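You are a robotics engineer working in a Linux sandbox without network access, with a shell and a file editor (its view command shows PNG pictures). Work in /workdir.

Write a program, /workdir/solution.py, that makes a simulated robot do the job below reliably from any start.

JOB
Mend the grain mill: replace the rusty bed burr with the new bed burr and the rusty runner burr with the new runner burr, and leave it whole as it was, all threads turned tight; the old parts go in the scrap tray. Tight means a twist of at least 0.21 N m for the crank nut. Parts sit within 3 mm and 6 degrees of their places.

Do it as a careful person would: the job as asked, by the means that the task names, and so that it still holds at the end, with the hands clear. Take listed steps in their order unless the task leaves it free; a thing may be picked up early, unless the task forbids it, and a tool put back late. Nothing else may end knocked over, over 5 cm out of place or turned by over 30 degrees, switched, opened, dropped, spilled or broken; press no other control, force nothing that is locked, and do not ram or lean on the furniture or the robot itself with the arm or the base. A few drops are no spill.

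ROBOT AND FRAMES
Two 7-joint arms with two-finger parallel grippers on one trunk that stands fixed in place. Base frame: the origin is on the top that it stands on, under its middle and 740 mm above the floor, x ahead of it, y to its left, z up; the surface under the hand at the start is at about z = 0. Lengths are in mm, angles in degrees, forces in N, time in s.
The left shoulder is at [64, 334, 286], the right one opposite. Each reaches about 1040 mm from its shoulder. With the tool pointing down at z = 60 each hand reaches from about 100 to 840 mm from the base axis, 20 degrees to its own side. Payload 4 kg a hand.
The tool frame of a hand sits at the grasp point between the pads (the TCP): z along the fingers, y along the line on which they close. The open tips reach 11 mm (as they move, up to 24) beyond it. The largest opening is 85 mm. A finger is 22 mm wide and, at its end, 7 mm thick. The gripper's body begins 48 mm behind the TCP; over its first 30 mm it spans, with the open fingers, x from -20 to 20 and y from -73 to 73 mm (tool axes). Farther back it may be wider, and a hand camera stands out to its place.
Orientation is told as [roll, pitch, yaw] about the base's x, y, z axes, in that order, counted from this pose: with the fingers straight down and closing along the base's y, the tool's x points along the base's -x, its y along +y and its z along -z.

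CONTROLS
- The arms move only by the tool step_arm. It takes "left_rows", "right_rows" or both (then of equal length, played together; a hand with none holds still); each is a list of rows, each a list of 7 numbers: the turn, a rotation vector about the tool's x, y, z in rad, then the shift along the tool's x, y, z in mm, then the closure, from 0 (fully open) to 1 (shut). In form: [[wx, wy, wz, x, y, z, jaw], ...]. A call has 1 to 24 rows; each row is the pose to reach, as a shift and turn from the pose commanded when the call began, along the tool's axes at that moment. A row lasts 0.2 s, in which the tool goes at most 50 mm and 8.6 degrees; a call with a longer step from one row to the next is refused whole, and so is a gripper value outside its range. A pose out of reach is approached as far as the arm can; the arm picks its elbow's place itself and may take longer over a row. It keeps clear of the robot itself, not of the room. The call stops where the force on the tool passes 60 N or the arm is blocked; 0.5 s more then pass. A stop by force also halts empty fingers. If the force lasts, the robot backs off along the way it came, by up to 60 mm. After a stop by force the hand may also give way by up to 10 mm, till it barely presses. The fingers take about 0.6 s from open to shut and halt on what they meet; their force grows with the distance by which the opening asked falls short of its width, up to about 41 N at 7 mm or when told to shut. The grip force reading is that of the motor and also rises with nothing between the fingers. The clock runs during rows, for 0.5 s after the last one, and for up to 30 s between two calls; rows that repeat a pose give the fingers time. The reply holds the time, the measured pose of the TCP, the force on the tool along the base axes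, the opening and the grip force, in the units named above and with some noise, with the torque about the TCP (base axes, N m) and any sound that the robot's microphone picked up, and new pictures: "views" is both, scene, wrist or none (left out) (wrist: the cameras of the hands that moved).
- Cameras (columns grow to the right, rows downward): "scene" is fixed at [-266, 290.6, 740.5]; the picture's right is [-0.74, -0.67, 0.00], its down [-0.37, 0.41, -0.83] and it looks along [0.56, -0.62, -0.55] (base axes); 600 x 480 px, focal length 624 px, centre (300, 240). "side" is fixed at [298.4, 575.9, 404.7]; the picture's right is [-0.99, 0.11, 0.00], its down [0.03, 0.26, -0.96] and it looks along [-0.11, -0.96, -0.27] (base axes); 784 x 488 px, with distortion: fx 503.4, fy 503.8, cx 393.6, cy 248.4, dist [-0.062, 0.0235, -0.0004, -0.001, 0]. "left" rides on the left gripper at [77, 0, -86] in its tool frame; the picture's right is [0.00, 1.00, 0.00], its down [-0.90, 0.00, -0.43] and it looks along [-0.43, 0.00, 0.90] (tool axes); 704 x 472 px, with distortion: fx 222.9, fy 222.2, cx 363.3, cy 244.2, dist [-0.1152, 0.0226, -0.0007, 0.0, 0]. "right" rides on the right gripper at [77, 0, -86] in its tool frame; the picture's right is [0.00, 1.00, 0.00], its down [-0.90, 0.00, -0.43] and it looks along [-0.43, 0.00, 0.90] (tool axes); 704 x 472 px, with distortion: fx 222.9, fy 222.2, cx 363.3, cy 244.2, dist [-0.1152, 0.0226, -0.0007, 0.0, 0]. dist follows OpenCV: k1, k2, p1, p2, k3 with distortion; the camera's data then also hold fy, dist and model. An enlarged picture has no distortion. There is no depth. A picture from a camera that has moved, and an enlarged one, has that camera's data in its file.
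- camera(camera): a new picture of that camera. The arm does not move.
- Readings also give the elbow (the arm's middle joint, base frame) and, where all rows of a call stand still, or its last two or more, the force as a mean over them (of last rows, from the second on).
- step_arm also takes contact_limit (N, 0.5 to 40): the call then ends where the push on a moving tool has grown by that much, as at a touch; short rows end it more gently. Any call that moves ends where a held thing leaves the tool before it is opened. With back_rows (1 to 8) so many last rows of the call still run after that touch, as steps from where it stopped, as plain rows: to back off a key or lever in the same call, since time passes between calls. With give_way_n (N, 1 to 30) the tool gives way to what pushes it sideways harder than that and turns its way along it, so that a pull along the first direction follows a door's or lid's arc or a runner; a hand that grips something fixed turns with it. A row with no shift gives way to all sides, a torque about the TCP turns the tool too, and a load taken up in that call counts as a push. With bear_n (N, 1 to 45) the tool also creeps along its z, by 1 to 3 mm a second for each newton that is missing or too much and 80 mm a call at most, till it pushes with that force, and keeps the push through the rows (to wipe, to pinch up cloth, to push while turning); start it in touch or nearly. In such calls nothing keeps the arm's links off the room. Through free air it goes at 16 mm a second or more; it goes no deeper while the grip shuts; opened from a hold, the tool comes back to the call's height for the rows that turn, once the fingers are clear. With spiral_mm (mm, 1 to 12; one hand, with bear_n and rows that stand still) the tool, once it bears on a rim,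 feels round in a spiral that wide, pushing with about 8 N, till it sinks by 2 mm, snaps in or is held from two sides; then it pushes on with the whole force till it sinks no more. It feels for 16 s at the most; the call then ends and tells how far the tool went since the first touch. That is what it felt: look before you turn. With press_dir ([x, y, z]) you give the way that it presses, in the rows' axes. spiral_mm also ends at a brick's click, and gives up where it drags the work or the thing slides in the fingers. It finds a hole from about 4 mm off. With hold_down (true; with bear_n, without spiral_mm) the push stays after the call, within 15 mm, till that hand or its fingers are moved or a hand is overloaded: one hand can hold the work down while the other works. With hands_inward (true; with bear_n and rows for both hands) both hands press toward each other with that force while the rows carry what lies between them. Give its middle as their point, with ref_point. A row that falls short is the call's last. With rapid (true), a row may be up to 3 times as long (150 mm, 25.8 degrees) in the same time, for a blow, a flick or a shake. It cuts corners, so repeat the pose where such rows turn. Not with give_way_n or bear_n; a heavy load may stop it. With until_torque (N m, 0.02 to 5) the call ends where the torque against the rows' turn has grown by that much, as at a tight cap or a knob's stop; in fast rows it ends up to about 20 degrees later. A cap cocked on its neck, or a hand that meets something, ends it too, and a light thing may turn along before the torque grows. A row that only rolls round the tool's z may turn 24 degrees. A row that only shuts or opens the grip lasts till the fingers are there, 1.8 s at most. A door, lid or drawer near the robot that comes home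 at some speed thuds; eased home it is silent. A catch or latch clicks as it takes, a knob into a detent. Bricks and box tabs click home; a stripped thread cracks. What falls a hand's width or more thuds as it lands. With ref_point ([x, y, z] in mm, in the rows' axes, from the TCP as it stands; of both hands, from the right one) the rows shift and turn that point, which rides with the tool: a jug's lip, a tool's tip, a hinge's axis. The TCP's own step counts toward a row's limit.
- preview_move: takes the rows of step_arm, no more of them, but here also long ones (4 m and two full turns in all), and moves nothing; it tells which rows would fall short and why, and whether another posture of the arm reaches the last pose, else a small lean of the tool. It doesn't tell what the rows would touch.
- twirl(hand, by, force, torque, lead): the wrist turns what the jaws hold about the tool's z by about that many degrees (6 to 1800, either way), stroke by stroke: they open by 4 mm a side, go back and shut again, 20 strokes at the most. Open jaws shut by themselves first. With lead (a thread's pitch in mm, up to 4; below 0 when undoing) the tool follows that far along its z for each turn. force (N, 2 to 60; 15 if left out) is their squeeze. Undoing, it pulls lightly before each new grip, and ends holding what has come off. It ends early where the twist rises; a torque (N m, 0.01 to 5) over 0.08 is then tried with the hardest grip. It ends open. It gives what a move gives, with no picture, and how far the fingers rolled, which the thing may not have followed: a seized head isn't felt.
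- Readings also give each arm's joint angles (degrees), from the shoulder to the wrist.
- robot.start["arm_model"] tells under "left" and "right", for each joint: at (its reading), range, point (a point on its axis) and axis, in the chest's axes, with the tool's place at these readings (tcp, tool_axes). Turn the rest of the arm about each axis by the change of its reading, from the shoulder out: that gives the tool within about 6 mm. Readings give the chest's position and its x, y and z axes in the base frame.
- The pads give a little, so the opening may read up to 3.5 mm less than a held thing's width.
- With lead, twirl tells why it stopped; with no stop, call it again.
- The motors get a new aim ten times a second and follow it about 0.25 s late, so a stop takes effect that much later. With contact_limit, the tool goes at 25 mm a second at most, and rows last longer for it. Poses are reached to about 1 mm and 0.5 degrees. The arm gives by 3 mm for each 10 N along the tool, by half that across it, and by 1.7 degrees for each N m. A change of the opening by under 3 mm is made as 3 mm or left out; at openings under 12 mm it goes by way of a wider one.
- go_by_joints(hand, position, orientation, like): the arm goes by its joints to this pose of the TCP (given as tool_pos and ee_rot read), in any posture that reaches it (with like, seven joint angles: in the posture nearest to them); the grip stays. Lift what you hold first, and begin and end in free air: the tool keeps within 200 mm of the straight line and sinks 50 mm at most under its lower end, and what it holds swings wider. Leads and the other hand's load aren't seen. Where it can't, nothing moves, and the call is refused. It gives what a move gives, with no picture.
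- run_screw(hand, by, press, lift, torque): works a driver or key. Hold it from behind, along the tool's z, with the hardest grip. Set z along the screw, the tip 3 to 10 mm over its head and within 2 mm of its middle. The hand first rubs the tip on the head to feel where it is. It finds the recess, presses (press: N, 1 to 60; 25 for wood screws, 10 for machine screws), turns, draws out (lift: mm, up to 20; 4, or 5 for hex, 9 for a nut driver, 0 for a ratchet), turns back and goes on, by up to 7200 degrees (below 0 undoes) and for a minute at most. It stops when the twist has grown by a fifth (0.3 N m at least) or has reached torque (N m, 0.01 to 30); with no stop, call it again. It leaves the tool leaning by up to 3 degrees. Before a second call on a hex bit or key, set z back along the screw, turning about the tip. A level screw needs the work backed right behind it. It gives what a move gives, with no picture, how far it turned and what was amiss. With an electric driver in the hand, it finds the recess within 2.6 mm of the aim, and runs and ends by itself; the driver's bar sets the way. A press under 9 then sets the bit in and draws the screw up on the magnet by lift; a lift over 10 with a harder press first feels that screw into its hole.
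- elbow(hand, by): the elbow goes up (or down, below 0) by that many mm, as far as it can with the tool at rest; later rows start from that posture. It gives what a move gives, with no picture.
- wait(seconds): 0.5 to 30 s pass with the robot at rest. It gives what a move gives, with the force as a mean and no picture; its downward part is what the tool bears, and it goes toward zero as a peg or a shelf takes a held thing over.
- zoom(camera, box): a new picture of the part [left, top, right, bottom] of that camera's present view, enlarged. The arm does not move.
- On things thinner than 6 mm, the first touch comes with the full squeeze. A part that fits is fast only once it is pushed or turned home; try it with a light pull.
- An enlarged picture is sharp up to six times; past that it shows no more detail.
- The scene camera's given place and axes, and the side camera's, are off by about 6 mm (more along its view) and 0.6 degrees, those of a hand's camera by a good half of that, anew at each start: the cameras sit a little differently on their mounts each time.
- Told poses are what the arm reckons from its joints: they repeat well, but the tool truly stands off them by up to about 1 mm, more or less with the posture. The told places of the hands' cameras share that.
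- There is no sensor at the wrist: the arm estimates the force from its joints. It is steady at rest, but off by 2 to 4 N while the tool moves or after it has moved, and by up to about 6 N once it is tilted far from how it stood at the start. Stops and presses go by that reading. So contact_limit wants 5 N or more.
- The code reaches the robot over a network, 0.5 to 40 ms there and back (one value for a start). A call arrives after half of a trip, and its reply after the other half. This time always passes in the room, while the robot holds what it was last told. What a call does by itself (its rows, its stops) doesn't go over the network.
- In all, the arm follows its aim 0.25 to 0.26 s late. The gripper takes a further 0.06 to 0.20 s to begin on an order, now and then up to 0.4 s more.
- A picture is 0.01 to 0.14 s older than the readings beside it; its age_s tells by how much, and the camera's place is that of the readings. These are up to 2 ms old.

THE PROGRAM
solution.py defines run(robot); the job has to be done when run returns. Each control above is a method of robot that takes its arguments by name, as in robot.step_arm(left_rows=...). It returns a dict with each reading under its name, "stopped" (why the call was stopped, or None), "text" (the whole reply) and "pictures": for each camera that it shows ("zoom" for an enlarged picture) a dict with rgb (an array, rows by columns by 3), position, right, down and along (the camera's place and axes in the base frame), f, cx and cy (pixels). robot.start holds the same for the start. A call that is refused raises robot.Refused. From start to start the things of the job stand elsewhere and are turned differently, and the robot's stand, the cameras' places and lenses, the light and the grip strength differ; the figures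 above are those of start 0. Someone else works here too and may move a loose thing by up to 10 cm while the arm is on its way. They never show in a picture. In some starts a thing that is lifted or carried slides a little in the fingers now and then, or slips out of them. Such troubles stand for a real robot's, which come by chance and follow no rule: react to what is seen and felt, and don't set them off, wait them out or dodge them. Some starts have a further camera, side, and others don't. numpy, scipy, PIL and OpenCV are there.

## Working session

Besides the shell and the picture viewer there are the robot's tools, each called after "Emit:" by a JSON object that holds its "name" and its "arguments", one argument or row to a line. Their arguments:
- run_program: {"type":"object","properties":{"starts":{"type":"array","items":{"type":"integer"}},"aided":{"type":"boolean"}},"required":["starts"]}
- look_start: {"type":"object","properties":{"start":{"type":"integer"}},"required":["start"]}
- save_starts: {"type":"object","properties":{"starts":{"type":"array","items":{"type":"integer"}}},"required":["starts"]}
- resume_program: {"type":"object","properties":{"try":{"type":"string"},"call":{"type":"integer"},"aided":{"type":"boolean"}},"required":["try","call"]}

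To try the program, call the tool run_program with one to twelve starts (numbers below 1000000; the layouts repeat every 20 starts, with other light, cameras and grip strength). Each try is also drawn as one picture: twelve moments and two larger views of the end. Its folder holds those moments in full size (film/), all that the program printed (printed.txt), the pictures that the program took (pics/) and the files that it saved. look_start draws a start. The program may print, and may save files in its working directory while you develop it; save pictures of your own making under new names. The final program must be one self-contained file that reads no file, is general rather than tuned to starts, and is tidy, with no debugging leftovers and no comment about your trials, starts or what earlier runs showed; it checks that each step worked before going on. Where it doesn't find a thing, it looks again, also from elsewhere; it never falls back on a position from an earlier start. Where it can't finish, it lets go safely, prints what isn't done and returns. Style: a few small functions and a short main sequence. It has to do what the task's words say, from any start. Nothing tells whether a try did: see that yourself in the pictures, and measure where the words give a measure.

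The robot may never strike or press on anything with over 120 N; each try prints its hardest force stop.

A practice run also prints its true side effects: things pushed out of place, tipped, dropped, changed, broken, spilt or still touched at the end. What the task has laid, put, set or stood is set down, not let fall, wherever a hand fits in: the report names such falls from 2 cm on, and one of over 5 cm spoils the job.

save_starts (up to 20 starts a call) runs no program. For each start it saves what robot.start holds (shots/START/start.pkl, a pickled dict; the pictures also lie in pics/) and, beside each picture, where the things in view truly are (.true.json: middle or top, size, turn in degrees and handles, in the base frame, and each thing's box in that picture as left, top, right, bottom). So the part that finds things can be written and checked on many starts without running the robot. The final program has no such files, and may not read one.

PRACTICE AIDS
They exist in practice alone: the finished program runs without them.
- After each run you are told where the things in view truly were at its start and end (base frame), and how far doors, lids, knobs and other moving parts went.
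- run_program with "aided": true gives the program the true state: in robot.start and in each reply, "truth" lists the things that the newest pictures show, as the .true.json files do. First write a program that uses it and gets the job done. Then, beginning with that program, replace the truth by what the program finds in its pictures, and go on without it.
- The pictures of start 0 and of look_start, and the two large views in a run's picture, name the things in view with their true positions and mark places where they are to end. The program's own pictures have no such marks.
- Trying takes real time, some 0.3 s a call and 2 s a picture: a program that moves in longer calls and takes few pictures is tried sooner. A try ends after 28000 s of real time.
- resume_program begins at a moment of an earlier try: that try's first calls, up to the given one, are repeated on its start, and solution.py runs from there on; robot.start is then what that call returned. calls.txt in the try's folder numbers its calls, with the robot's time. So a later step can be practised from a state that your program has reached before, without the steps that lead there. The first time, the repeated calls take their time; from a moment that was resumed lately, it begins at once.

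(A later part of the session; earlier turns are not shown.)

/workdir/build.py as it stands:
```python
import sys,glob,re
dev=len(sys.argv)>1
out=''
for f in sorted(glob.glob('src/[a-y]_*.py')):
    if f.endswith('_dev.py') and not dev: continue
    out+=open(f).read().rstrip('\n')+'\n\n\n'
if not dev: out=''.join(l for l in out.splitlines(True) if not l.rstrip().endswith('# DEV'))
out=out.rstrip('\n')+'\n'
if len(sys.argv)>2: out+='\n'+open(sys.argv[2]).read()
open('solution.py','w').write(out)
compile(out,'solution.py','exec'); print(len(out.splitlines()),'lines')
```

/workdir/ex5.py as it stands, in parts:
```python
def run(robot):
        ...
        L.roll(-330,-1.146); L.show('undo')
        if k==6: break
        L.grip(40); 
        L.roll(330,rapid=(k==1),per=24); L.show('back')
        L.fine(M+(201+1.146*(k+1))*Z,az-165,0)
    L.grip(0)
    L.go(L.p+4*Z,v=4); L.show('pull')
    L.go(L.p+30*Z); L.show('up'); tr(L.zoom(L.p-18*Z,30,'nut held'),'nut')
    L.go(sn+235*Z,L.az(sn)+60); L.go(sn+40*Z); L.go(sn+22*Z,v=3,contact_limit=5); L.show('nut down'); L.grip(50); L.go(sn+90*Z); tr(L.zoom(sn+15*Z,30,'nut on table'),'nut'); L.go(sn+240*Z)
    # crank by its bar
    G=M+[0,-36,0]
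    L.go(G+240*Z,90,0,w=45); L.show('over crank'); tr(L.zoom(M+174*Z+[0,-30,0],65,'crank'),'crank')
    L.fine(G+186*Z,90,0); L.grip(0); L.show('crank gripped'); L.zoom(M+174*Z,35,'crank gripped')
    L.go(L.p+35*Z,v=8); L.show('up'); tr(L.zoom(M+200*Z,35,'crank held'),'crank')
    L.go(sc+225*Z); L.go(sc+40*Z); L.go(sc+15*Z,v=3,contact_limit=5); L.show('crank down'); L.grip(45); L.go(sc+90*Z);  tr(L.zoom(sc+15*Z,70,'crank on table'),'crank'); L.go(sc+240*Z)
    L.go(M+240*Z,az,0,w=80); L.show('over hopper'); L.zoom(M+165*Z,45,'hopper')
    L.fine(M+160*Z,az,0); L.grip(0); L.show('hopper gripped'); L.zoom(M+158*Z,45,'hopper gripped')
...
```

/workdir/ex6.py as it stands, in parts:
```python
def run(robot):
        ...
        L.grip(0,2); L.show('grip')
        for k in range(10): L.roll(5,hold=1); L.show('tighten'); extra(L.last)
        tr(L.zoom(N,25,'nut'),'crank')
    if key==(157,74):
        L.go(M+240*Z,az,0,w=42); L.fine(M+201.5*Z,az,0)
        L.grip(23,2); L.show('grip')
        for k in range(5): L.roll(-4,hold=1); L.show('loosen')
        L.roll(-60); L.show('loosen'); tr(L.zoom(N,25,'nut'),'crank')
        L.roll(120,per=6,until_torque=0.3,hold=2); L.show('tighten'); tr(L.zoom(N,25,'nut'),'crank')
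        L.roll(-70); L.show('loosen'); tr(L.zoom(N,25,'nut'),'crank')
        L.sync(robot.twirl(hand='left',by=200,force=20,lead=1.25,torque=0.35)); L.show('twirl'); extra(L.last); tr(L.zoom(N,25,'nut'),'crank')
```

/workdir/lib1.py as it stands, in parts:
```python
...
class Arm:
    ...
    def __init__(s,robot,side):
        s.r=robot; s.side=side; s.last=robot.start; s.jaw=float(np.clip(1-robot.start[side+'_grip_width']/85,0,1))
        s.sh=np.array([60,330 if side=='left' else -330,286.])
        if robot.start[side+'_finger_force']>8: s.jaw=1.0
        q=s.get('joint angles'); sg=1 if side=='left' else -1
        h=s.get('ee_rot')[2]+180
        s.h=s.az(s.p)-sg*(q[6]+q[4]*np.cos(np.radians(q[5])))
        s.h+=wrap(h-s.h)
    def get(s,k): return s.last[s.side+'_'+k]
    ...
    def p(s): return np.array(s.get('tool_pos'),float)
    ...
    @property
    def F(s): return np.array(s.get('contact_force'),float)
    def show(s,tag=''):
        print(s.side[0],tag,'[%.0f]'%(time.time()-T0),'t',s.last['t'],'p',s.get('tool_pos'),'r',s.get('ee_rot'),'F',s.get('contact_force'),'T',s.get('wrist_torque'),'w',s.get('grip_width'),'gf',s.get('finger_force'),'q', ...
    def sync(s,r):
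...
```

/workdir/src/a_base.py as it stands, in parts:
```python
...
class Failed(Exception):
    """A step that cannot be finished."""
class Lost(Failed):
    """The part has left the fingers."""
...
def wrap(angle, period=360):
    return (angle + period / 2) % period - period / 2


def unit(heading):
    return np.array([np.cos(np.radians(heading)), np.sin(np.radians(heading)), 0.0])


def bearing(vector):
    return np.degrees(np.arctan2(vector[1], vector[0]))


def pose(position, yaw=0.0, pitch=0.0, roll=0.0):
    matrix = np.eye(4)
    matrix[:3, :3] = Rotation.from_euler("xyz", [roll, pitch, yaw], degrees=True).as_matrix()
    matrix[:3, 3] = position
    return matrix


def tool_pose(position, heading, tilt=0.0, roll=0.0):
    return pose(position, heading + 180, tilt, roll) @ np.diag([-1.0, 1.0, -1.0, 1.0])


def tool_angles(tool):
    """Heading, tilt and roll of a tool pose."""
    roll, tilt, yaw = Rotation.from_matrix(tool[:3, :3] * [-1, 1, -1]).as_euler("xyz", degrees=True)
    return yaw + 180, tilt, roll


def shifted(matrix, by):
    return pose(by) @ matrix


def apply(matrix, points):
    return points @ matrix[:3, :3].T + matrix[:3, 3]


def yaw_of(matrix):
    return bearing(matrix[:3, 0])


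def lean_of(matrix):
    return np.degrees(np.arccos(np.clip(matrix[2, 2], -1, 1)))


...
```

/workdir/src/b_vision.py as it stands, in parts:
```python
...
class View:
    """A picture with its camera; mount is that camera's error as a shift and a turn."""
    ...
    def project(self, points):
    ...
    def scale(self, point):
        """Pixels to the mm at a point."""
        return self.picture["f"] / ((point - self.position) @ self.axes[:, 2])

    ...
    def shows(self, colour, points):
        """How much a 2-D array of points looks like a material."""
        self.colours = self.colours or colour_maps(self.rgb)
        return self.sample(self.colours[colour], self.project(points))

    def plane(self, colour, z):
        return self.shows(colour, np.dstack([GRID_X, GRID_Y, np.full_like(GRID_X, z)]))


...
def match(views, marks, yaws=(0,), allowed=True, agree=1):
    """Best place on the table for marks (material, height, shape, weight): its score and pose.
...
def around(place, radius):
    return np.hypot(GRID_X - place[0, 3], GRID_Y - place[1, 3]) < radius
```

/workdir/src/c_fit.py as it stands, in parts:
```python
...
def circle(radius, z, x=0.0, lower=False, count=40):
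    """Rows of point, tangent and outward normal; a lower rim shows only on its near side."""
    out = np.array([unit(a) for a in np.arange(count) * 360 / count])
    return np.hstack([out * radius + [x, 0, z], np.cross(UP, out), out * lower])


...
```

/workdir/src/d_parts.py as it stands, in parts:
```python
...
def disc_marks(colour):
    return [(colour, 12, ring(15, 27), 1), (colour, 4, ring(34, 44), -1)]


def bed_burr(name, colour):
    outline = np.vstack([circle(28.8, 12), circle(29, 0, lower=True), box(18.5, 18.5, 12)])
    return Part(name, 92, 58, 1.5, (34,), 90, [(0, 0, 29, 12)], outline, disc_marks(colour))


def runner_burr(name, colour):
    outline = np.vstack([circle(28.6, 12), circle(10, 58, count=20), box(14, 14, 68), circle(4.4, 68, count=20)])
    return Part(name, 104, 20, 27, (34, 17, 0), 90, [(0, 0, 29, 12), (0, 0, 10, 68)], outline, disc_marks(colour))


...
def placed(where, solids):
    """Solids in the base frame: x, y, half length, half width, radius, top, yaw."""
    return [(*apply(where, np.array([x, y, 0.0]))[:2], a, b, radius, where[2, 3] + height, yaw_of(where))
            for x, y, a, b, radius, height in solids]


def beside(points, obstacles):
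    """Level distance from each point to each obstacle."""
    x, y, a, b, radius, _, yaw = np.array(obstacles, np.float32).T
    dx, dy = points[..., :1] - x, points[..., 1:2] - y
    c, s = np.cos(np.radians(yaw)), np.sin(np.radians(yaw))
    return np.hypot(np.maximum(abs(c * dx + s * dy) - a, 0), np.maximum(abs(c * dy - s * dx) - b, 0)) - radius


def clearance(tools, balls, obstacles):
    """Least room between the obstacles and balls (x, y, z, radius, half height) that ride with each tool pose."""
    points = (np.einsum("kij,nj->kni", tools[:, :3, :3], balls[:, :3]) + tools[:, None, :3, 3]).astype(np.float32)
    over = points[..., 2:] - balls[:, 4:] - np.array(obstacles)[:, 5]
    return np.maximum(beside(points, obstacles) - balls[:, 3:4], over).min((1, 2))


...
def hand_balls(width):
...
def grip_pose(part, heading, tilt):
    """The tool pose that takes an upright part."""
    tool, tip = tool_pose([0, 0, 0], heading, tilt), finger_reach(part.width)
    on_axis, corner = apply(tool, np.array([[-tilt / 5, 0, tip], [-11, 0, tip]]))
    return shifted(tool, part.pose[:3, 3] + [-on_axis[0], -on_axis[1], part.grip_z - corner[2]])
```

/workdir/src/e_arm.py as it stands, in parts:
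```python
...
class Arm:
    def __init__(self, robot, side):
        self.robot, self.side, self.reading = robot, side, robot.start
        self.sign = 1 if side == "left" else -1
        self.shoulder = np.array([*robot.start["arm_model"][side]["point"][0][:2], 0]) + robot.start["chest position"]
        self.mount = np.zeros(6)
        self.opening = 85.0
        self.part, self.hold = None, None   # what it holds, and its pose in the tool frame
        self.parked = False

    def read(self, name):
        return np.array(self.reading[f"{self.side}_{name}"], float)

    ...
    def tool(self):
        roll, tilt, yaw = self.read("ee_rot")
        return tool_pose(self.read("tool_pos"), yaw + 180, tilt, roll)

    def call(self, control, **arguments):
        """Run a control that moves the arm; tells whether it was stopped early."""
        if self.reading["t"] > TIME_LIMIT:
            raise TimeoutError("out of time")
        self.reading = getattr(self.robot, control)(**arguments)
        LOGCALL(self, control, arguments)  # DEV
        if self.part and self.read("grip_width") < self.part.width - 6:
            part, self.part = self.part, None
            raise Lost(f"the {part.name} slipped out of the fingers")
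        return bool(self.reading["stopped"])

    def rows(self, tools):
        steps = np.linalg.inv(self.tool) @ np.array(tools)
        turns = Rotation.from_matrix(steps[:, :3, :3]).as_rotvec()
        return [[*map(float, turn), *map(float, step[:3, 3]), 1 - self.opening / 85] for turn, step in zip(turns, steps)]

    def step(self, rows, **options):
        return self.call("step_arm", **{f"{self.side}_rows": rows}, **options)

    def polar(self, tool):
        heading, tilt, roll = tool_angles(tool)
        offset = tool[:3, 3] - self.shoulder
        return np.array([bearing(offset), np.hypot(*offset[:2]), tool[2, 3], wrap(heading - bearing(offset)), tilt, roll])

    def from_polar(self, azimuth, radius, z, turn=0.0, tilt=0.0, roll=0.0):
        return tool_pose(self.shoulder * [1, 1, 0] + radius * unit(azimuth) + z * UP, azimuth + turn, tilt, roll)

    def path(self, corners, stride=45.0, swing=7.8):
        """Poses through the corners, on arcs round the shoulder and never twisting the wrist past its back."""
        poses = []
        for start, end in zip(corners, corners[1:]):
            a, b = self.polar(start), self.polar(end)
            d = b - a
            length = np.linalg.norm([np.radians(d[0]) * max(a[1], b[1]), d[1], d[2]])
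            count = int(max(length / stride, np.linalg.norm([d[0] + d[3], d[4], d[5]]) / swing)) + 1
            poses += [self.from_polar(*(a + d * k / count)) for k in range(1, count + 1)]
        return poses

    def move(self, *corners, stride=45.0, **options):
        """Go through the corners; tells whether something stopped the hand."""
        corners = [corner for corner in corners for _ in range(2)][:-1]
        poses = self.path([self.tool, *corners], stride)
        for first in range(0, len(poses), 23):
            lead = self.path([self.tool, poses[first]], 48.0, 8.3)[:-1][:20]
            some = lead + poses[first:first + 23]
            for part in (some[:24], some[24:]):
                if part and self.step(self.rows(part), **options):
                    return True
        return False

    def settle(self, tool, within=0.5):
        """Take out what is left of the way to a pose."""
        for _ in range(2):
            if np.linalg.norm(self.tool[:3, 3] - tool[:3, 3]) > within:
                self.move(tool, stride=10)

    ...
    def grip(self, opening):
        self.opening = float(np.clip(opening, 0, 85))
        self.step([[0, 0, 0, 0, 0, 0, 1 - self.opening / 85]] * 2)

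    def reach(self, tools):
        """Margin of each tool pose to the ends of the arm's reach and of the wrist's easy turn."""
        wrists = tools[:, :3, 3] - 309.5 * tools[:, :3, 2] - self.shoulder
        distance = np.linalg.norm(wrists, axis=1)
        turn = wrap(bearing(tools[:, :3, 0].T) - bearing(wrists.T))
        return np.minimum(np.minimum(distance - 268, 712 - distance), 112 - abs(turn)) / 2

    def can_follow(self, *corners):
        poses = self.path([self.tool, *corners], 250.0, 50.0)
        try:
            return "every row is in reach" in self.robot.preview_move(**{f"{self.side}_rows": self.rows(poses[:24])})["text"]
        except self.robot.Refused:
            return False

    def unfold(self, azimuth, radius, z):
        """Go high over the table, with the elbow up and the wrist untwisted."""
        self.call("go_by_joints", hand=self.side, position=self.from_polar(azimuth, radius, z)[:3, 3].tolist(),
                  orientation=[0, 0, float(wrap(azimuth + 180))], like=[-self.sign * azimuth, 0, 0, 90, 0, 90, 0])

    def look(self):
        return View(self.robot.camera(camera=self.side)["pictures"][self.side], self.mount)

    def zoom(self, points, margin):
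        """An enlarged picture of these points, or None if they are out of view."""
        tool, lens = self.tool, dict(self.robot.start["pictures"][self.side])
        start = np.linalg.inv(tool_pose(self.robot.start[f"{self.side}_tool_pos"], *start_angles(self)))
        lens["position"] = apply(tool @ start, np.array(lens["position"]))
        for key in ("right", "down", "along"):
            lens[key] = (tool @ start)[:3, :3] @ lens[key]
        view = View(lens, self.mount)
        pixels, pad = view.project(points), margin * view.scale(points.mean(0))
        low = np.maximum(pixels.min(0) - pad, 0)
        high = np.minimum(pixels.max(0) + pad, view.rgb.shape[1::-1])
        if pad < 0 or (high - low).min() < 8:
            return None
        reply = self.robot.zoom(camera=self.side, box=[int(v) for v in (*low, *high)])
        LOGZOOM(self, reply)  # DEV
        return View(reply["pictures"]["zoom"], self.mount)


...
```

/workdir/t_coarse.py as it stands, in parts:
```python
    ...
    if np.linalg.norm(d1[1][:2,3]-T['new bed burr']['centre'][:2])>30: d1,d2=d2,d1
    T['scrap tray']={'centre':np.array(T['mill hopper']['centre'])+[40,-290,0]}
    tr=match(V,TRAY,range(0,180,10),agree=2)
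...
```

```bash
cd /workdir && python3 - <<'E'
import re
s=open('src/e_arm.py').read()
a=s.index("    def move(self"); b=s.index("    def settle(")
s=s[:a]+'''    def move(self, *corners, stride=40.0, **options):
        """Go through the corners; tells whether the hand was stopped or fell short."""
        poses = self.path([self.tool, *[corner for corner in corners for _ in range(2)][:-1]], stride)
        for first in range(0, len(poses), 22):
            some = poses[first:first + 22]
            if self.step(self.rows(some), **options) or np.linalg.norm((self.tool - some[-1])[:3, 3]) > 8:
                return True
        return False

'''+s[b:]
a=s.index("    def zoom(self")
s=s[:a]+'''    def zoom(self, points, margin):
        """An enlarged picture of these points, or None if they are out of view."""
        moved, lens = self.tool @ np.linalg.inv(self.start_tool), self.robot.start["pictures"][self.side]
        axes = {key: moved[:3, :3] @ lens[key] for key in ("right", "down", "along")}
        view = View({**lens, **axes, "position": apply(moved, np.array(lens["position"]))}, self.mount)
        pixels, pad = view.project(points), margin * view.scale(points.mean(0))
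        low = np.maximum(pixels.min(0) - pad, 0)
        high = np.minimum(pixels.max(0) + pad, np.array(view.rgb.shape[1::-1]) - 1)
        if pad < 0 or (high - low).min() < 8:
            return None
        reply = self.robot.zoom(camera=self.side, box=[int(v) for v in (*low, *high)])
        LOGPIC(self, reply)  # DEV
        return View(reply["pictures"]["zoom"], self.mount)
'''
s=s.replace("        self.parked = False\n","        self.parked = False\n        self.start_tool = self.tool\n")
s=s.replace("stride=45.0, swing=7.8","stride, swing=7.6")
s=s.replace('''        return View(self.robot.camera(camera=self.side)["pictures"][self.side], self.mount)''','''        reply = self.robot.camera(camera=self.side)
        LOGPIC(self, reply)  # DEV
        return View(reply["pictures"][self.side], self.mount)''')
open('src/e_arm.py','w').write(s)
E
cat > src/f_bench.py <<'E'
# ---------------------------------------------------------------- the bench

@dataclass
class Bench:
    """What is known of the table and the things on it."""
    left: Arm
    right: Arm
    nut: Part = field(default_factory=crank_nut)
    crank: Part = field(default_factory=mill_crank)
    hopper: Part = field(default_factory=mill_hopper)
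    old_runner: Part = field(default_factory=lambda: runner_burr("rusty runner burr", "rust"))
    old_bed: Part = field(default_factory=lambda: bed_burr("rusty bed burr", "rust"))
    new_runner: Part = field(default_factory=lambda: runner_burr("new runner burr", "steel"))
    new_bed: Part = field(default_factory=lambda: bed_burr("new bed burr", "steel"))
    mill: np.ndarray = None
    tray: np.ndarray = None
    bare: np.ndarray = None                         # map of where the table is known to be free
    others: list = field(default_factory=list)      # obstacles that the job has no use for

    @property
    def parts(self):
        return [self.nut, self.crank, self.hopper, self.old_runner, self.old_bed, self.new_runner, self.new_bed]

    def seat(self, part):
        return pose(self.mill[:3, 3] + part.seat_z * UP, part.yaw)

    def on_spindle(self, where):
        return gap(where, self.mill) < 6

    def obstacles(self, but=None, stack=True):
        """All that a hand must clear; without stack, not what is on the spindle."""
        found = placed(np.eye(4), TRUNK_SOLIDS) + placed(self.mill, MILL_SOLIDS + SPINDLE_SOLIDS * stack) + self.others
        found += placed(self.tray, TRAY_SOLIDS) if self.tray is not None else []
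        for part in self.parts:
            if part.pose is not None and part is not but and (stack or not self.on_spindle(part.pose)):
                found += placed(part.pose, [(x, 0, a, 0, radius, height) for x, a, radius, height in part.solids])
        return found

    def comfort(self, arm, part, tools, where):
        """How well each tool pose suits taking or leaving a part that lies at where."""
        room = clearance(tools, hand_balls(part.width + 16), self.obstacles(part, not self.on_spindle(where)))
        raised = tools.copy()
        raised[:, 2, 3] += max(TIP_Z + 15 - where[2, 3], 0)
        margin = np.minimum(np.minimum(arm.reach(tools), arm.reach(raised)), room)
        return np.minimum(margin, 25) + 0.05 * np.minimum(room, 60) + 0.03 * arm.reach(tools)


def travel(bench, arm, target):
    """Go to a pose up, across and down, as low as is clear for the hand and what it holds."""
    balls, start = hand_balls(arm.opening if arm.part is None else arm.part.width), arm.tool
    if arm.part:
        feet = [(*apply(arm.hold, np.array([x, 0, 0.0])), a + radius, 0) for x, a, radius, _ in arm.part.solids]
        balls = np.vstack([balls, feet])
    obstacles, routes = bench.obstacles(arm.part), []
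    for height in max(start[2, 3], target[2, 3]) + np.arange(0, 300, 20):
        corners = [shifted(end, (height - end[2, 3]) * UP) for end in (start, target)]
        poses = np.array(arm.path(corners, 20.0))
        routes.append((min(clearance(poses, balls, obstacles).min(), 4 * arm.reach(poses).min() + 8, 22), corners))
    best = max(room for room, _ in routes)
    corners = next(corners for room, corners in routes if room > best - 3)
    LOG("travel room %.0f z %.0f" % (best, corners[0][2, 3]))  # DEV
    corners = [corner for corner, end in zip(corners, (start, target)) if corner[2, 3] > end[2, 3] + 1]
    arm.parked = False
    if arm.move(*corners, target):
        raise Failed(f"the {arm.side} arm was held up on its way")
    if abs(arm.read("joint angles")[2]) > 45:
        arm.call("elbow", hand=arm.side, by=250)


def park(bench, arm):
    if not arm.parked:
        travel(bench, arm, arm.from_polar(*PARKING[arm.side]))
        arm.parked = True


PARKING = {"left": (45, 300, 450), "right": (-95, 300, 450)}
LOOKOUTS = [(-45, 280, 420), (0, 330, 400), (-70, 480, 400), (-35, 480, 400)]


def find_mill(bench, views):
    for lookout in LOOKOUTS:
        bench.left.unfold(*lookout)
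        views.append(bench.left.look())
        score, bench.mill = match(views, MILL_MARKS, range(-45, 45, 9), agree=2)
        LOG("mill %.2f" % score, P(bench.mill))  # DEV
        if score > 0.55:
            return
    raise Failed("the mill was not found")


def calibrate(bench, views):
    """Look at the spindle's tip from several sides to learn both its place and the camera's error."""
    arm, tip, seen = bench.left, pose(bench.mill[:3, 3] + TIP_Z * UP), []
    outline, ahead = np.vstack([TIP, circle(4.3, 0), circle(14.3, 0)]), bearing(tip[:3, 3] - arm.shoulder)
    for turn, tilt, back, z in ((0, 0, 40, 330), (75, 0, 0, 250), (45, 30, 0, 270), (0, 0, 70, 250), (-75, 0, 0, 250)):
        travel(bench, arm, tool_pose(bench.mill[:3, 3] - back * unit(ahead + turn) + z * UP, ahead + turn, tilt))
        views.append(arm.look())
        view = arm.zoom(tip[None, :3, 3], 32)
        score, found = fit(view, outline, tip, 16)
        if score > 0.25:
            tip = fit(view, TIP, found, 1)[1]
            seen.append((view, view.project(tip[:3, 3])))
        LOG("cal %.2f" % score, P(tip))  # DEV
    if len(seen) < 4:
        raise Failed("the crank nut was not found on the mill")

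    def misses(x):
        off = [(View(view.picture, x[:6]).project(x[6:]) - pixel) / view.scale(x[6:]) for view, pixel in seen]
        return np.concatenate([np.ravel(off) / 0.25, x[:3] / 3.5, x[3:6] / 0.35, [(x[8] - TIP_Z) / 0.7]])
    solved = least_squares(misses, np.r_[np.zeros(6), tip[:3, 3]], loss="soft_l1").x
    LOG("calib", np.round(solved, 2), np.round(misses(solved)[:-7] * .25, 2))  # DEV
    arm.mount, bench.mill[:2, 3] = solved[:6], solved[6:8]
    return [View(view.picture, arm.mount) if view.own is arm else view for view in views]


def note_mill(bench, views):
    """Note how the mill and its crank are turned, to put all back that way."""
    yaws = np.arange(-180, 180, 1.0)
    bars = np.array([[bench.mill[:3, 3] + r * unit(yaw) + 169 * UP for r in range(40, 70, 3)] for yaw in yaws])
    dark = sum(view.shows("black", bars).mean(1) for view in views)
    crank_yaw = bearing(sum(unit(yaw) for yaw in yaws[dark > 0.9 * dark.max()]))
    plates = [fit(views[0], box(*size, PLATE_Z, 20), bench.mill, 2, 12) for size in ((120, 128), (128, 120))]
    bench.mill = pose(bench.mill[:3, 3], yaw_of(max(plates, key=lambda plate: plate[0])[1]))
    LOG("crank yaw %.1f plate %.1f" % (crank_yaw, yaw_of(bench.mill)), [round(p[0], 2) for p in plates])  # DEV
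    for part in bench.parts:
        part.yaw = yaw_of(bench.mill) if part in (bench.old_bed, bench.new_bed) else crank_yaw
        if part not in (bench.new_bed, bench.new_runner):
            part.pose = bench.seat(part)


def note_table(bench, views):
    """Find the tray, the leaflet, the new burrs and whatever else stands on the table."""
    score, tray = match(views, TRAY_MARKS, range(0, 180, 10), agree=2)
    bench.tray = tray if score > 0.75 else None
    LOG("tray %.2f" % score, P(tray))  # DEV
    score, leaflet = match(views, LEAFLET_MARKS, range(-30, 31, 3), agree=2)
    LOG("leaflet %.2f" % score, P(leaflet))  # DEV
    bench.others = placed(leaflet, LEAFLET_SOLIDS) if score > 0.5 else []
    first = match(views, disc_marks("steel"), agree=3)
    second = match(views, disc_marks("steel"), allowed=~around(first[1], 50), agree=3)

    def tall(disc):
        above = apply(disc[1], circle(3, 55)[None, :, :3])
        return -sum(view.shows("wood", above).mean() for view in views)
    for part, (score, where) in zip((bench.new_bed, bench.new_runner), sorted((first, second), key=tall)):
        part.pose = where if score > 0.6 else None
        LOG(part.name, "%.2f" % score, P(where), "%.1f" % tall((score, where)))  # DEV
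    solid = [np.max([cv2.blur(view.plane("wood", z), (3, 3)) for view in views], 0) < 0.6 for z in (0, 25, 50, 75)]
    cells = np.dstack([GRID_X, GRID_Y])
    unknown = (solid[0] & solid[1] & (beside(cells, bench.obstacles()).min(2) > 12)).astype(np.uint8)
    count, labels, stats, middles = cv2.connectedComponentsWithStats(cv2.morphologyEx(unknown, cv2.MORPH_OPEN, np.ones((7, 7))))
    for k in range(1, count):
        size = stats[k, 2:4].max() * CELL
        if size < 170:
            height = 25 * sum(level[labels == k].mean() > 0.3 for level in solid) + 10
            bench.others.append((*cells[0, 0] + middles[k] * CELL, 0, 0, size / 2 + 4, height, 0))
            LOG("other", np.round(bench.others[-1]))  # DEV
    own = [around(part.pose, 45) for part in (bench.new_bed, bench.new_runner) if part.pose is not None]
    bench.bare = np.any([~solid[0], *own], 0)
    SAVE("bare.png", bench.bare)  # DEV


def survey(bench):
    views = [View(arm.robot.start["pictures"][arm.side], owner=arm) for arm in (bench.left, bench.right)]
    bench.right.unfold(*PARKING["right"])
    bench.right.parked = True
    find_mill(bench, views)
    views = calibrate(bench, views)
    note_mill(bench, views[-5:])
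    note_table(bench, views)

E
python3 - <<'E'
s=open('/workdir/src/f_bench.py').read()
s=s.replace("    return [View(view.picture, arm.mount) if view.own is arm else view for view in views]\n","")
s=s.replace('''    views = [View(arm.robot.start["pictures"][arm.side], owner=arm) for arm in (bench.left, bench.right)]
''','''    start = bench.left.robot.start["pictures"]
    views = [View(start["right"]), View(start["left"])]
''').replace('''    views = calibrate(bench, views)
''','''    calibrate(bench, views)
    views[1:] = [View(view.picture, bench.left.mount) for view in views[1:]]
''')
open('/workdir/src/f_bench.py','w').write(s)
E
cat > src/g_handle.py <<'E'
# ---------------------------------------------------------------- finding and taking a part

def sight(arm, part, guess, span, turn=None):
    """Fit a part's outline to a close picture: its score and pose."""
    view = arm.zoom(apply(guess, part.outline[:, :3]), span + 4)
    if view is None:
        return 0.0, guess
    score, found = fit(view, part.outline, guess, span, min(part.period / 2, 45) if turn is None else turn)
    LOG("sight", part.name, "%.2f" % score, P(found), TRUE(part))  # DEV
    OVER(view, part.outline, found, part.name + " %.2f" % score)  # DEV
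    return score, found


def hover(bench, arm, where):
    """Hold the camera over a place."""
    ahead = bearing(where[:3, 3] - arm.shoulder)
    tools = np.array([tool_pose(where[:3, 3] * [1, 1, 0] - back * unit(ahead + turn) + z * UP, ahead + turn, tilt)
                      for z in (250, 320, 400) for back, tilt in ((40, 0), (120, 20), (-60, 0), (220, 35))
                      for turn in (0, -45, 45, -90, 90)])
    room = np.minimum(clearance(tools, hand_balls(85), bench.obstacles()), arm.reach(tools))
    travel(bench, arm, tools[np.minimum(room, 20).argmax()])


def search(bench, arm, part):
    """Look for a part where it was, then all over the table."""
    last = bench.mill if part.pose is None else part.pose
    for lookout in (None, last, *[arm.from_polar(arm.sign * a, r, z) for a, r, z in LOOKOUTS]):
        if lookout is not None:
            hover(bench, arm, lookout)
        view, allowed = arm.look(), ~around(bench.mill, 70)
        for other in bench.parts:
            if other is not part and other.pose is not None:
                allowed &= ~around(other.pose, 20)
        for _ in range(2):
            score, guess = match([view], part.marks, range(0, 360, 10) if part is bench.crank else (0,), allowed)
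            LOG("search", part.name, "%.2f" % score, P(guess))  # DEV
            if score < 0.5:
                break
            score, found = sight(arm, part, guess, 12)
            if score > GOOD_FIT:
                part.pose = found
                return
            allowed &= ~around(guess, 40)
    raise Failed(f"the {part.name} was not found")


GOOD_FIT = 0.3


def plan_grip(bench, arm, part, goals):
    """The best tool pose to take a part so that it can be left at one of the goals, and that goal."""
    headings = yaw_of(part.pose) + (np.arange(-10, 11, 10) if part is bench.crank else np.arange(0, 360, 10))
    tools = np.array([grip_pose(part, heading, tilt) for tilt in part.tilts for heading in headings])
    taking = bench.comfort(arm, part, tools, part.pose)
    tools, taking = tools[taking > 2], taking[taking > 2]
    if not len(tools):
        return None
    leaving = np.array([bench.comfort(arm, part, goal @ np.linalg.inv(part.pose) @ tools, goal) for goal in goals])
    scores = np.minimum(taking, leaving.max(0)) + 0.2 * (taking + leaving.max(0))
    for k in np.argsort(-scores)[:8]:
        goal = goals[leaving[:, k].argmax()]
        end = goal @ np.linalg.inv(part.pose) @ tools[k]
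        high = [shifted(tool, max(TIP_Z + 30 - at[2, 3], 0) * UP) for tool, at in ((tools[k], part.pose), (end, goal))]
        LOG("plan", part.name, arm.side, "take %.1f leave %.1f" % (taking[k], leaving[:, k].max()), np.round(arm.polar(tools[k])), np.round(arm.polar(end)))  # DEV
        if leaving[:, k].max() > 2 and arm.can_follow(high[0], tools[k], high[0], high[1], end):
            return tools[k], goal
    return None


def close_on(arm, part, tool):
    """Come down round a part and grip it; tells whether it is held."""
    if not arm.move(tool, stride=5, contact_limit=8):
        arm.settle(tool)
        arm.grip(part.width - 10)
        if abs(arm.read("grip_width") - part.width + 1) < 3.5:
            arm.part, arm.hold = part, np.linalg.inv(arm.tool) @ part.pose
            arm.hold[1, 3] = 0
            return True
        arm.grip(part.width + 16)
    arm.rise(part.height + 20)
    return False


def lift_clear(bench, arm):
    """Raise the held part off the spindle or the table."""
    where = arm.tool @ arm.hold
    if arm.rise(TIP_Z + 10 - where[2, 3] if bench.on_spindle(where) else 30):
        raise Failed(f"the {arm.part.name} is stuck")


def take(bench, arm, part, goals):
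    """Pick a part up so that it can be left at one of goals(); gives that goal, or None if the arm cannot."""
    for _ in range(6):
        if part.pose is None:
            search(bench, arm, part)
        plan = plan_grip(bench, arm, part, goals())
        if plan is None:
            return None
        tool, seated = plan[0], bench.on_spindle(part.pose)
        arm.opening = part.width + 16
        travel(bench, arm, shifted(tool, (TIP_Z + 20 - part.pose[2, 3] - part.grip_z if seated else 80) * UP))
        score, found = sight(arm, part, part.pose, 3 if seated else 12, 8 if seated and part.period else None)
        if seated:
            found = pose(part.pose[:3, 3], yaw_of(found if part is bench.crank and score > GOOD_FIT else part.pose))
        elif score < GOOD_FIT:
            search(bench, arm, part)
            continue
        tool, known, part.pose = grip_pose_like(part, tool, found), part.pose, found
        if gap(known, found) > 8 or abs(wrap(yaw_of(known) - yaw_of(found), part.period or 1)) > 8:
            continue
        arm.move(shifted(tool, (arm.tool[2, 3] - tool[2, 3]) * UP))
        if close_on(arm, part, tool):
            return plan[1]
    raise Failed(f"the {part.name} could not be gripped")


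def grip_pose_like(part, tool, found):
    """The planned grip, moved along with the part to where it was seen."""
    turn = wrap(yaw_of(found) - yaw_of(part.pose)) if part.period == 360 else 0
    return pose(found[:3, 3], turn) @ pose(-part.pose[:3, 3]) @ tool


def let_go(arm, rise):
    part, arm.part = arm.part, None
    part.pose = arm.tool @ arm.hold
    arm.grip(part.width + 16)
    arm.rise(rise)


# ---------------------------------------------------------------- laying a part down

def free_places(bench, part, arms):
    """Poses for a part on the bare table, near the mill, with room for a hand."""
    cells = np.dstack([GRID_X, GRID_Y])
    room = cv2.distanceTransform(bench.bare.astype(np.uint8), cv2.DIST_L2, 5) * CELL
    room = np.minimum(room, beside(cells, bench.obstacles(part)).min(2))
    middle, size = (41, 56) if part is bench.crank else (0, part.radius)
    cost = np.hypot(*(cells - bench.mill[:2, 3]).T).T + 5 * np.maximum(size + 55 - room, 0)
    for arm in arms:
        distance = np.hypot(*(cells - arm.shoulder[:2]).T).T
        cost += 10 * np.maximum(abs(distance - 490) - 130, 0)
    cost[room < size + 8] = np.inf
    goals = []
    for _ in range(3):
        at = np.unravel_index(cost.argmin(), cost.shape)
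        if np.isfinite(cost[at]):
            spot = pose([*cells[at], 0])
            goals.append([pose(spot[:3, 3] - middle * unit(yaw), yaw) for yaw in range(0, 360, 20)])
            cost[around(spot, 80)] = np.inf
    if not goals:
        raise Failed(f"there is no room for the {part.name}")
    return goals[0]


def tray_places(bench, part):
    if bench.tray is None:
        raise Failed("the scrap tray was not found")
    spots = [bench.tray @ pose([x, 0, 4]) for x in (-44, 44)]
    taken = [other.pose for other in bench.parts if other is not part and other.pose is not None]
    spots = [spot for spot in spots if all(gap(spot, other) > 62 for other in taken)]
    return [pose(spot[:3, 3], yaw) for spot in spots for yaw in range(0, 360, 15)]


def best_goal(bench, arm, goals):
    scores = [bench.comfort(arm, arm.part, (goal @ np.linalg.inv(arm.hold))[None], goal)[0] for goal in goals]
    return goals[int(np.argmax(scores))]


def stand_off(bench, arm, goal, z):
    """Hold the part at a height, just short of its goal, so that the camera sees both."""
    tool = shifted(goal, (z - goal[2, 3]) * UP) @ np.linalg.inv(arm.hold)
    travel(bench, arm, shifted(tool, -(arm.part.radius + 14) * unit(tool_angles(tool)[0])))


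def lower(bench, arm, goal):
    """Set the held part down on what is under it."""
    tool = goal @ np.linalg.inv(arm.hold)
    travel(bench, arm, shifted(tool, 30 * UP))
    arm.move(shifted(tool, -6 * UP), stride=5, contact_limit=6)
    LOG("set down at", P(arm.tool @ arm.hold))  # DEV
    part = arm.part
    let_go(arm, 70)
    part.pose = pose([*part.pose[:2, 3], goal[2, 3]], yaw_of(part.pose))
    score, found = sight(arm, part, part.pose, 8, 10 if part.period else 0)
    part.pose = found if score > GOOD_FIT else part.pose


def lay_aside(bench, arm, arms):
    """Stand the held part on a free place of the table."""
    for _ in range(4):
        goal = best_goal(bench, arm, free_places(bench, arm.part, arms))
        stand_off(bench, arm, goal, 130)
        spot = apply(goal, circle(arm.part.radius * 0.7, 0)[None, :, :3])
        wood = arm.look().shows("wood", spot).mean()
        LOG("spot wood %.2f" % wood)  # DEV
        if wood > 0.4:
            return lower(bench, arm, goal)
        bench.bare &= ~around(goal, 40)
    raise Failed(f"there is no room for the {arm.part.name}")


def lay_in_tray(bench, arm):
    stand_off(bench, arm, best_goal(bench, arm, tray_places(bench, arm.part)), 130)
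    yaws = yaw_of(bench.tray) + np.arange(-30, 31, 5)
    score, tray = match([arm.look()], TRAY_MARKS, yaws, around(bench.tray, 140))
    LOG("tray again %.2f" % score, P(tray))  # DEV
    if score > 0.5 and gap(tray, bench.tray) > 15:
        bench.tray = tray
    lower(bench, arm, best_goal(bench, arm, tray_places(bench, arm.part)))


# ---------------------------------------------------------------- putting a part on the spindle

def seats(bench, part):
    yaws = {0: range(0, 360, 10), 90: range(0, 360, 90), 360: (0,)}[part.period]
    return [bench.seat(part) @ pose([0, 0, 0], yaw) for yaw in yaws]


def aim(bench, arm, goal):
    """Measure the held part against the spindle's tip: the tool pose that puts it at its goal."""
    part = arm.part
    stand_off(bench, arm, goal, TIP_Z + 10)
    score, found = sight(arm, part, arm.tool @ arm.hold, 6, 6 if part.period else 0)
    if score > GOOD_FIT:
        arm.hold = np.linalg.inv(arm.tool) @ found
    tip = pose(bench.mill[:3, 3] + TIP_Z * UP)
    view = arm.zoom(tip[None, :3, 3], 14)
    score, tip = fit(view, TIP, tip, 2.5)
    LOG("tip %.2f" % score, np.round(tip[:2, 3] - bench.mill[:2, 3], 2))  # DEV
    OVER(view, TIP, tip, "tip %.2f" % score)  # DEV
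    if score > 0.4:
        goal = shifted(goal, (tip[:3, 3] - goal[:3, 3]) * [1, 1, 0])
    return goal @ np.linalg.inv(arm.hold)


def press_down(arm, force, rows=None, **options):
    down = (-UP @ arm.tool[:3, :3]).tolist()
    arm.step(rows or arm.rows([arm.tool] * 5), bear_n=force, press_dir=down, **options)


def slide_on(bench, arm, tool):
    """Lower the held part along the spindle to this tool pose; tells whether it got there."""
    def short():
        return arm.tool[2, 3] - tool[2, 3]
    above = shifted(tool, (arm.tool[2, 3] - tool[2, 3]) * UP)
    arm.move(above, stride=20)
    arm.settle(above, 0.3)
    sight(arm, arm.part, arm.tool @ arm.hold, 3, 3 if arm.part.period else 0)  # DEV
    for _ in range(4):
        arm.move(shifted(arm.tool, -(short() + 4) * UP), stride=5, contact_limit=8)
        LOG("short %.1f" % short())  # DEV
        sight(arm, arm.part, arm.tool @ arm.hold, 3, 3 if arm.part.period else 0)  # DEV
        if short() < 1.5:
            return True
        before = short()
        press_down(arm, 10, spiral_mm=2.5)
        LOG("after spiral short %.1f" % short())  # DEV
        if short() > before - 2 and arm.part.period:
            middle = (arm.tool @ arm.hold)[:3, 3]
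            press_down(arm, 8, arm.rows([pose(middle, yaw) @ pose(-middle) @ arm.tool for yaw in (1.5, 3, 4.5, 3, 0, -1.5, -3, -4.5, -3, 0)]))
            LOG("after wiggle short %.1f" % short())  # DEV
        if short() < 1.5:
            return True
        if short() > before - 2:
            return False
    return False


def put_on(bench, arm, goal, rest=0.0):
    """Put the held part on the spindle, down to rest above its seat."""
    for _ in range(3):
        if slide_on(bench, arm, shifted(aim(bench, arm, goal), rest * UP)):
            return
        lift_clear(bench, arm)
    raise Failed(f"the {arm.part.name} does not go on")

E
cat > src/h_job.py <<'E'
# ---------------------------------------------------------------- the crank nut

PITCH = 1.25
THREAD = 7.5        # how far the nut rises till it is off
STROKE = 200.0


def nut_grip(bench, turn, rise):
    """The tool pose on the nut, with the hand turned from straight ahead."""
    bench.nut.pose = shifted(bench.seat(bench.nut), rise * UP)
    return grip_pose(bench.nut, bearing(bench.mill[:3, 3] - bench.left.shoulder) + turn, 0)


def roll(arm, angle, rise, step=24.0, **options):
    """Roll the hand clockwise about its own axis."""
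    count = int(np.ceil(abs(angle) / step))
    jaw = 1 - arm.opening / 85
    return arm.step([[0, 0, np.radians(angle) * k / count, 0, 0, -rise * k / count, jaw] for k in range(1, count + 1)], **options)


def regrip(bench, arm, turn, rise):
    """Open, turn back and take the nut anew."""
    arm.part = None
    arm.grip(bench.nut.width + 10)
    tool = nut_grip(bench, turn, rise)
    roll(arm, arm.polar(arm.tool)[3] - turn, tool[2, 3] - arm.tool[2, 3])
    arm.settle(tool, 0.7)
    arm.grip(bench.nut.width - 10)
    if abs(arm.read("grip_width") - bench.nut.width + 1) > 3.5:
        raise Lost("the crank nut is not on the spindle")
    arm.part, arm.hold = bench.nut, np.linalg.inv(tool) @ bench.nut.pose


def comes_free(arm):
    """Try the held nut with a light pull."""
    tool, before = arm.tool, arm.read("contact_force")[2]
    arm.move(shifted(tool, 4 * UP), shifted(tool, 4 * UP))
    LOG("pull %.1f" % (arm.read("contact_force")[2] - before))  # DEV
    if arm.read("contact_force")[2] - before > -5:
        return True
    arm.move(tool)
    return False


def unscrew(bench):
    arm, rise, lead = bench.left, 0.0, PITCH * STROKE / 360
    tool = nut_grip(bench, -STROKE / 2, 0)
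    arm.opening = bench.nut.width + 16
    travel(bench, arm, shifted(tool, 35 * UP))
    if not close_on(arm, bench.nut, tool):
        raise Failed("the crank nut could not be gripped")
    for _ in range(24):
        roll(arm, -STROKE, lead)
        rise = min(rise + lead, THREAD)
        if rise >= THREAD and comes_free(arm):
            return lift_clear(bench, arm)
        regrip(bench, arm, -STROKE / 2, rise)
    raise Failed("the crank nut does not come off")


def twist(arm):
    """Turn the held nut on in small steps: the greatest twist that it bears."""
    torques = []
    for _ in range(8):
        roll(arm, 4, 0)
        torques.append(arm.read("wrist_torque")[2])
    arm.part = None
    arm.grip(45)
    LOG("torques", torques, arm.read("wrist_torque")[2])  # DEV
    return max(torques) - arm.read("wrist_torque")[2]


def screw_on(bench):
    arm, rise = bench.left, THREAD
    for _ in range(24):
        turn = arm.polar(arm.tool)[3]
        angle = turn + STROKE / 2 - 35
        stopped = angle > 10 and roll(arm, angle, -min(PITCH * angle / 360, rise), **({"until_torque": 0.35} if rise < 2 else {}))
        rise = max(rise - PITCH * (turn - arm.polar(arm.tool)[3]) / 360, 0)
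        LOG("rise %.2f" % rise)  # DEV
        sight(arm, bench.nut, bench.seat(bench.nut), 6)  # DEV
        if (stopped or rise == 0) and twist(arm) > 0.33:
            bench.nut.pose = bench.seat(bench.nut)
            arm.rise(60)
            return
        regrip(bench, arm, STROKE / 2, rise)
    raise Failed("the crank nut does not get tight")


# ---------------------------------------------------------------- the steps of the job

def recover(bench, arm, part):
    """After a slip, find out where the part has come to rest."""
    arm.grip(part.width + 16)
    EXTRA(arm)  # DEV
    hover(bench, arm, bench.mill)
    EXTRA(arm)  # DEV
    if sight(arm, part, bench.seat(part), 3)[0] > 0.25:
        part.pose = bench.seat(part)
    else:
        search(bench, arm, part)


def fetch(bench, part):
    """Have the right hand bring a part to where the left one can take it."""
    arms = (bench.left, bench.right)
    park(bench, bench.left)
    if take(bench, bench.right, part, lambda: free_places(bench, part, arms)) is None:
        raise Failed(f"the {part.name} is out of reach")
    lift_clear(bench, bench.right)
    lay_aside(bench, bench.right, arms)


def carry(bench, part, goals, finish):
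    """Take a part with the left hand and finish(goal) with it, starting anew when it slips."""
    for _ in range(5):
        try:
            park(bench, bench.right)
            goal = bench.left.part is part or take(bench, bench.left, part, goals)
            if goal is None:
                fetch(bench, part)
                continue
            lift_clear(bench, bench.left)
            return finish(best_goal(bench, bench.left, goals()))
        except Lost as slip:
            print(slip)
            LOG("LOST", slip)  # DEV
            recover(bench, bench.left if bench.right.parked else bench.right, part)
    raise Failed(f"the {part.name} could not be carried")


def take_off(bench, part):
    if part is bench.nut:
        unscrew(bench)
    carry(bench, part, lambda: free_places(bench, part, [bench.left]), lambda _: lay_aside(bench, bench.left, [bench.left]))


def scrap(bench, part):
    carry(bench, part, lambda: tray_places(bench, part), lambda _: lay_in_tray(bench, bench.left))


def mount(bench, part):
    arm = bench.left

    def finish(goal):
        put_on(bench, arm, goal, THREAD if part is bench.nut else 0)
        if part is bench.nut:
            return screw_on(bench)
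        let_go(arm, TIP_Z + 20 - part.seat_z - part.grip_z)
        part.pose = bench.seat(part)
        score, found = sight(arm, part, part.pose, 3, 8 if part.period else 0)
        if part is bench.new_runner and score > GOOD_FIT:
            bench.crank.yaw = yaw_of(found)
    carry(bench, part, lambda: seats(bench, part), finish)


def give_up(bench):
    """Put down whatever is held and draw the hands back."""
    for arm in (bench.left, bench.right):
        try:
            if arm.part and bench.on_spindle(arm.tool @ arm.hold) and (arm.tool @ arm.hold)[2, 3] < TIP_Z:
                let_go(arm, 100)
            elif arm.part:
                lay_aside(bench, arm, [arm])
        except (Failed, arm.robot.Refused) as trouble:
            print(trouble)


def run(robot):
    bench = Bench(Arm(robot, "left"), Arm(robot, "right"))
    steps = [(take_off, bench.nut), (take_off, bench.crank), (take_off, bench.hopper),
             (scrap, bench.old_runner), (scrap, bench.old_bed),
             (mount, bench.new_bed), (mount, bench.new_runner),
             (mount, bench.hopper), (mount, bench.crank), (mount, bench.nut)]
    try:
        survey(bench)
        while steps:
            action, part = steps[0]
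            STAGE(bench, action, part)  # DEV
            action(bench, part)
            steps.pop(0)
        hover(bench, bench.left, bench.mill)
        EXTRA(bench.left)  # DEV
        print("the mill is mended")
    except (Failed, TimeoutError, robot.Refused) as trouble:
        print(f"{trouble}; not done:", ", ".join(f"{action.__name__} {part.name}" for action, part in steps))
        EXTRA(bench.left)  # DEV
        give_up(bench)
    print("t", bench.left.reading["t"])  # DEV
E
cat > src/a_dev.py <<'E'
import time, pickle
_T0 = time.time(); _LOG = open("log.txt", "w"); _TRUTH = {}; _N = [0, 0]
def LOG(*a): print(*a, file=_LOG, flush=True)
def P(m): return "(%.1f %.1f %.1f y%.1f l%.1f)" % (*m[:3, 3], yaw_of(m), lean_of(m))
def LOGCALL(arm, control, a):
    r = arm.reading; g = lambda k: r[arm.side + "_" + k]; _N[0] += 1
    opt = " ".join(f"{k}={v}" for k, v in a.items() if k in ("contact_limit", "bear_n", "spiral_mm", "until_torque", "give_way_n"))
    ex = " | ".join(l for l in r["text"].split("\n") if not l.startswith(("left_", "right_", "chest", "t:", "left joints", "right joints", "stopped")))
    n = len(a.get(arm.side + "_rows", []))
    LOG("  #%d [%d] t%.1f" % (_N[0], time.time() - _T0, r["t"]), arm.side[0], control[:5], n, opt, "p", g("tool_pos"), "r", g("ee_rot"), "F", g("contact_force"), "Tz", g("wrist_torque")[2], "w", g("grip_width"), "gf", g("finger_force"), "q", [int(v) for v in g("joint angles")], (r["stopped"] or "")[:90], ex[:300])
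def LOGPIC(arm, r):
    _N[0] += 1
    for t in r.get("truth") or []:
        if t and "centre" in t: _TRUTH[t["name"]] = t
def TRUE(part):
    t = _TRUTH.pop({"hopper": "mill hopper", "crank": "mill crank"}.get(part.name, part.name), None)
    if not t: return ""
    c = np.array(t["centre"], float) - [0, 0, part.height / 2]
    if part.name == "crank": c -= 41 * unit(t["yaw"])
    return "TRUE (%.1f %.1f %.1f y%.0f l%.0f)" % (*c, t["yaw"], t["tilt"])
def SAVE(n, a): cv2.imwrite(n, a.astype(np.uint8) * 255)
def OVER(view, outline, where, text):
    im = view.rgb[:, :, ::-1].copy(); _N[1] += 1
    for u in view.project(apply(where, outline[:, :3])): cv2.circle(im, tuple(int(x) for x in np.round(np.clip(u, -99, 9999) * 16)), 20, (255, 255, 0), -1, cv2.LINE_AA, 4)
    cv2.putText(im, "#%d %s" % (_N[0], text), (5, im.shape[0] - 10), 0, 0.8, (255, 255, 255), 2)
    cv2.imwrite("o%03d.jpg" % _N[0], im)
    LOG("      pic #%d" % _N[0], "mount", np.round(view.position - view.picture["position"], 2).tolist())
def EXTRA(arm):
    for cam in (arm.side, "scene"):
        r = arm.robot.camera(camera=cam); LOGPIC(arm, r)
    LOG("EXTRA #%d" % _N[0], [(n, t["centre"], t["yaw"], t["tilt"]) for n, t in _TRUTH.items() if n.split()[0] in ("mill", "new", "rusty", "crank")])
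def STAGE(bench, action, part):
    LOG("=====", action.__name__, part.name, "after call", _N[0], "t", bench.left.reading["t"])
    state = dict(mill=bench.mill, tray=bench.tray, bare=bench.bare, others=bench.others, mount=bench.left.mount, parts=[(p.pose, p.yaw) for p in bench.parts])
    pickle.dump(state, open("state_%s_%s.pkl" % (action.__name__, part.name.replace(" ", "_")), "wb"))
E
python3 build.py dev; head -30 runs/007_start0/calls.txt
```

```text
1153 lines
1 3.9 s step_arm
2 7.8 s step_arm
3 9.9 s step_arm
4 9.9 s zoom
5 11.9 s step_arm
6 11.9 s zoom
7 15.4 s step_arm
8 15.5 s zoom
9 18.6 s step_arm
10 18.6 s zoom
11 21.7 s step_arm
12 21.7 s zoom
13 21.8 s preview_move
14 21.8 s preview_move
15 21.8 s preview_move
16 21.8 s preview_move
17 23.1 s step_arm
18 23.8 s step_arm
19 24.5 s step_arm
20 25.2 s step_arm
21 25.2 s zoom
22 26.6 s step_arm
23 27.5 s step_arm
24 28.4 s step_arm
25 29.3 s step_arm
26 30.2 s step_arm
27 31.1 s step_arm
28 32.0 s step_arm
29 32.9 s step_arm
30 33.8 s step_arm
```

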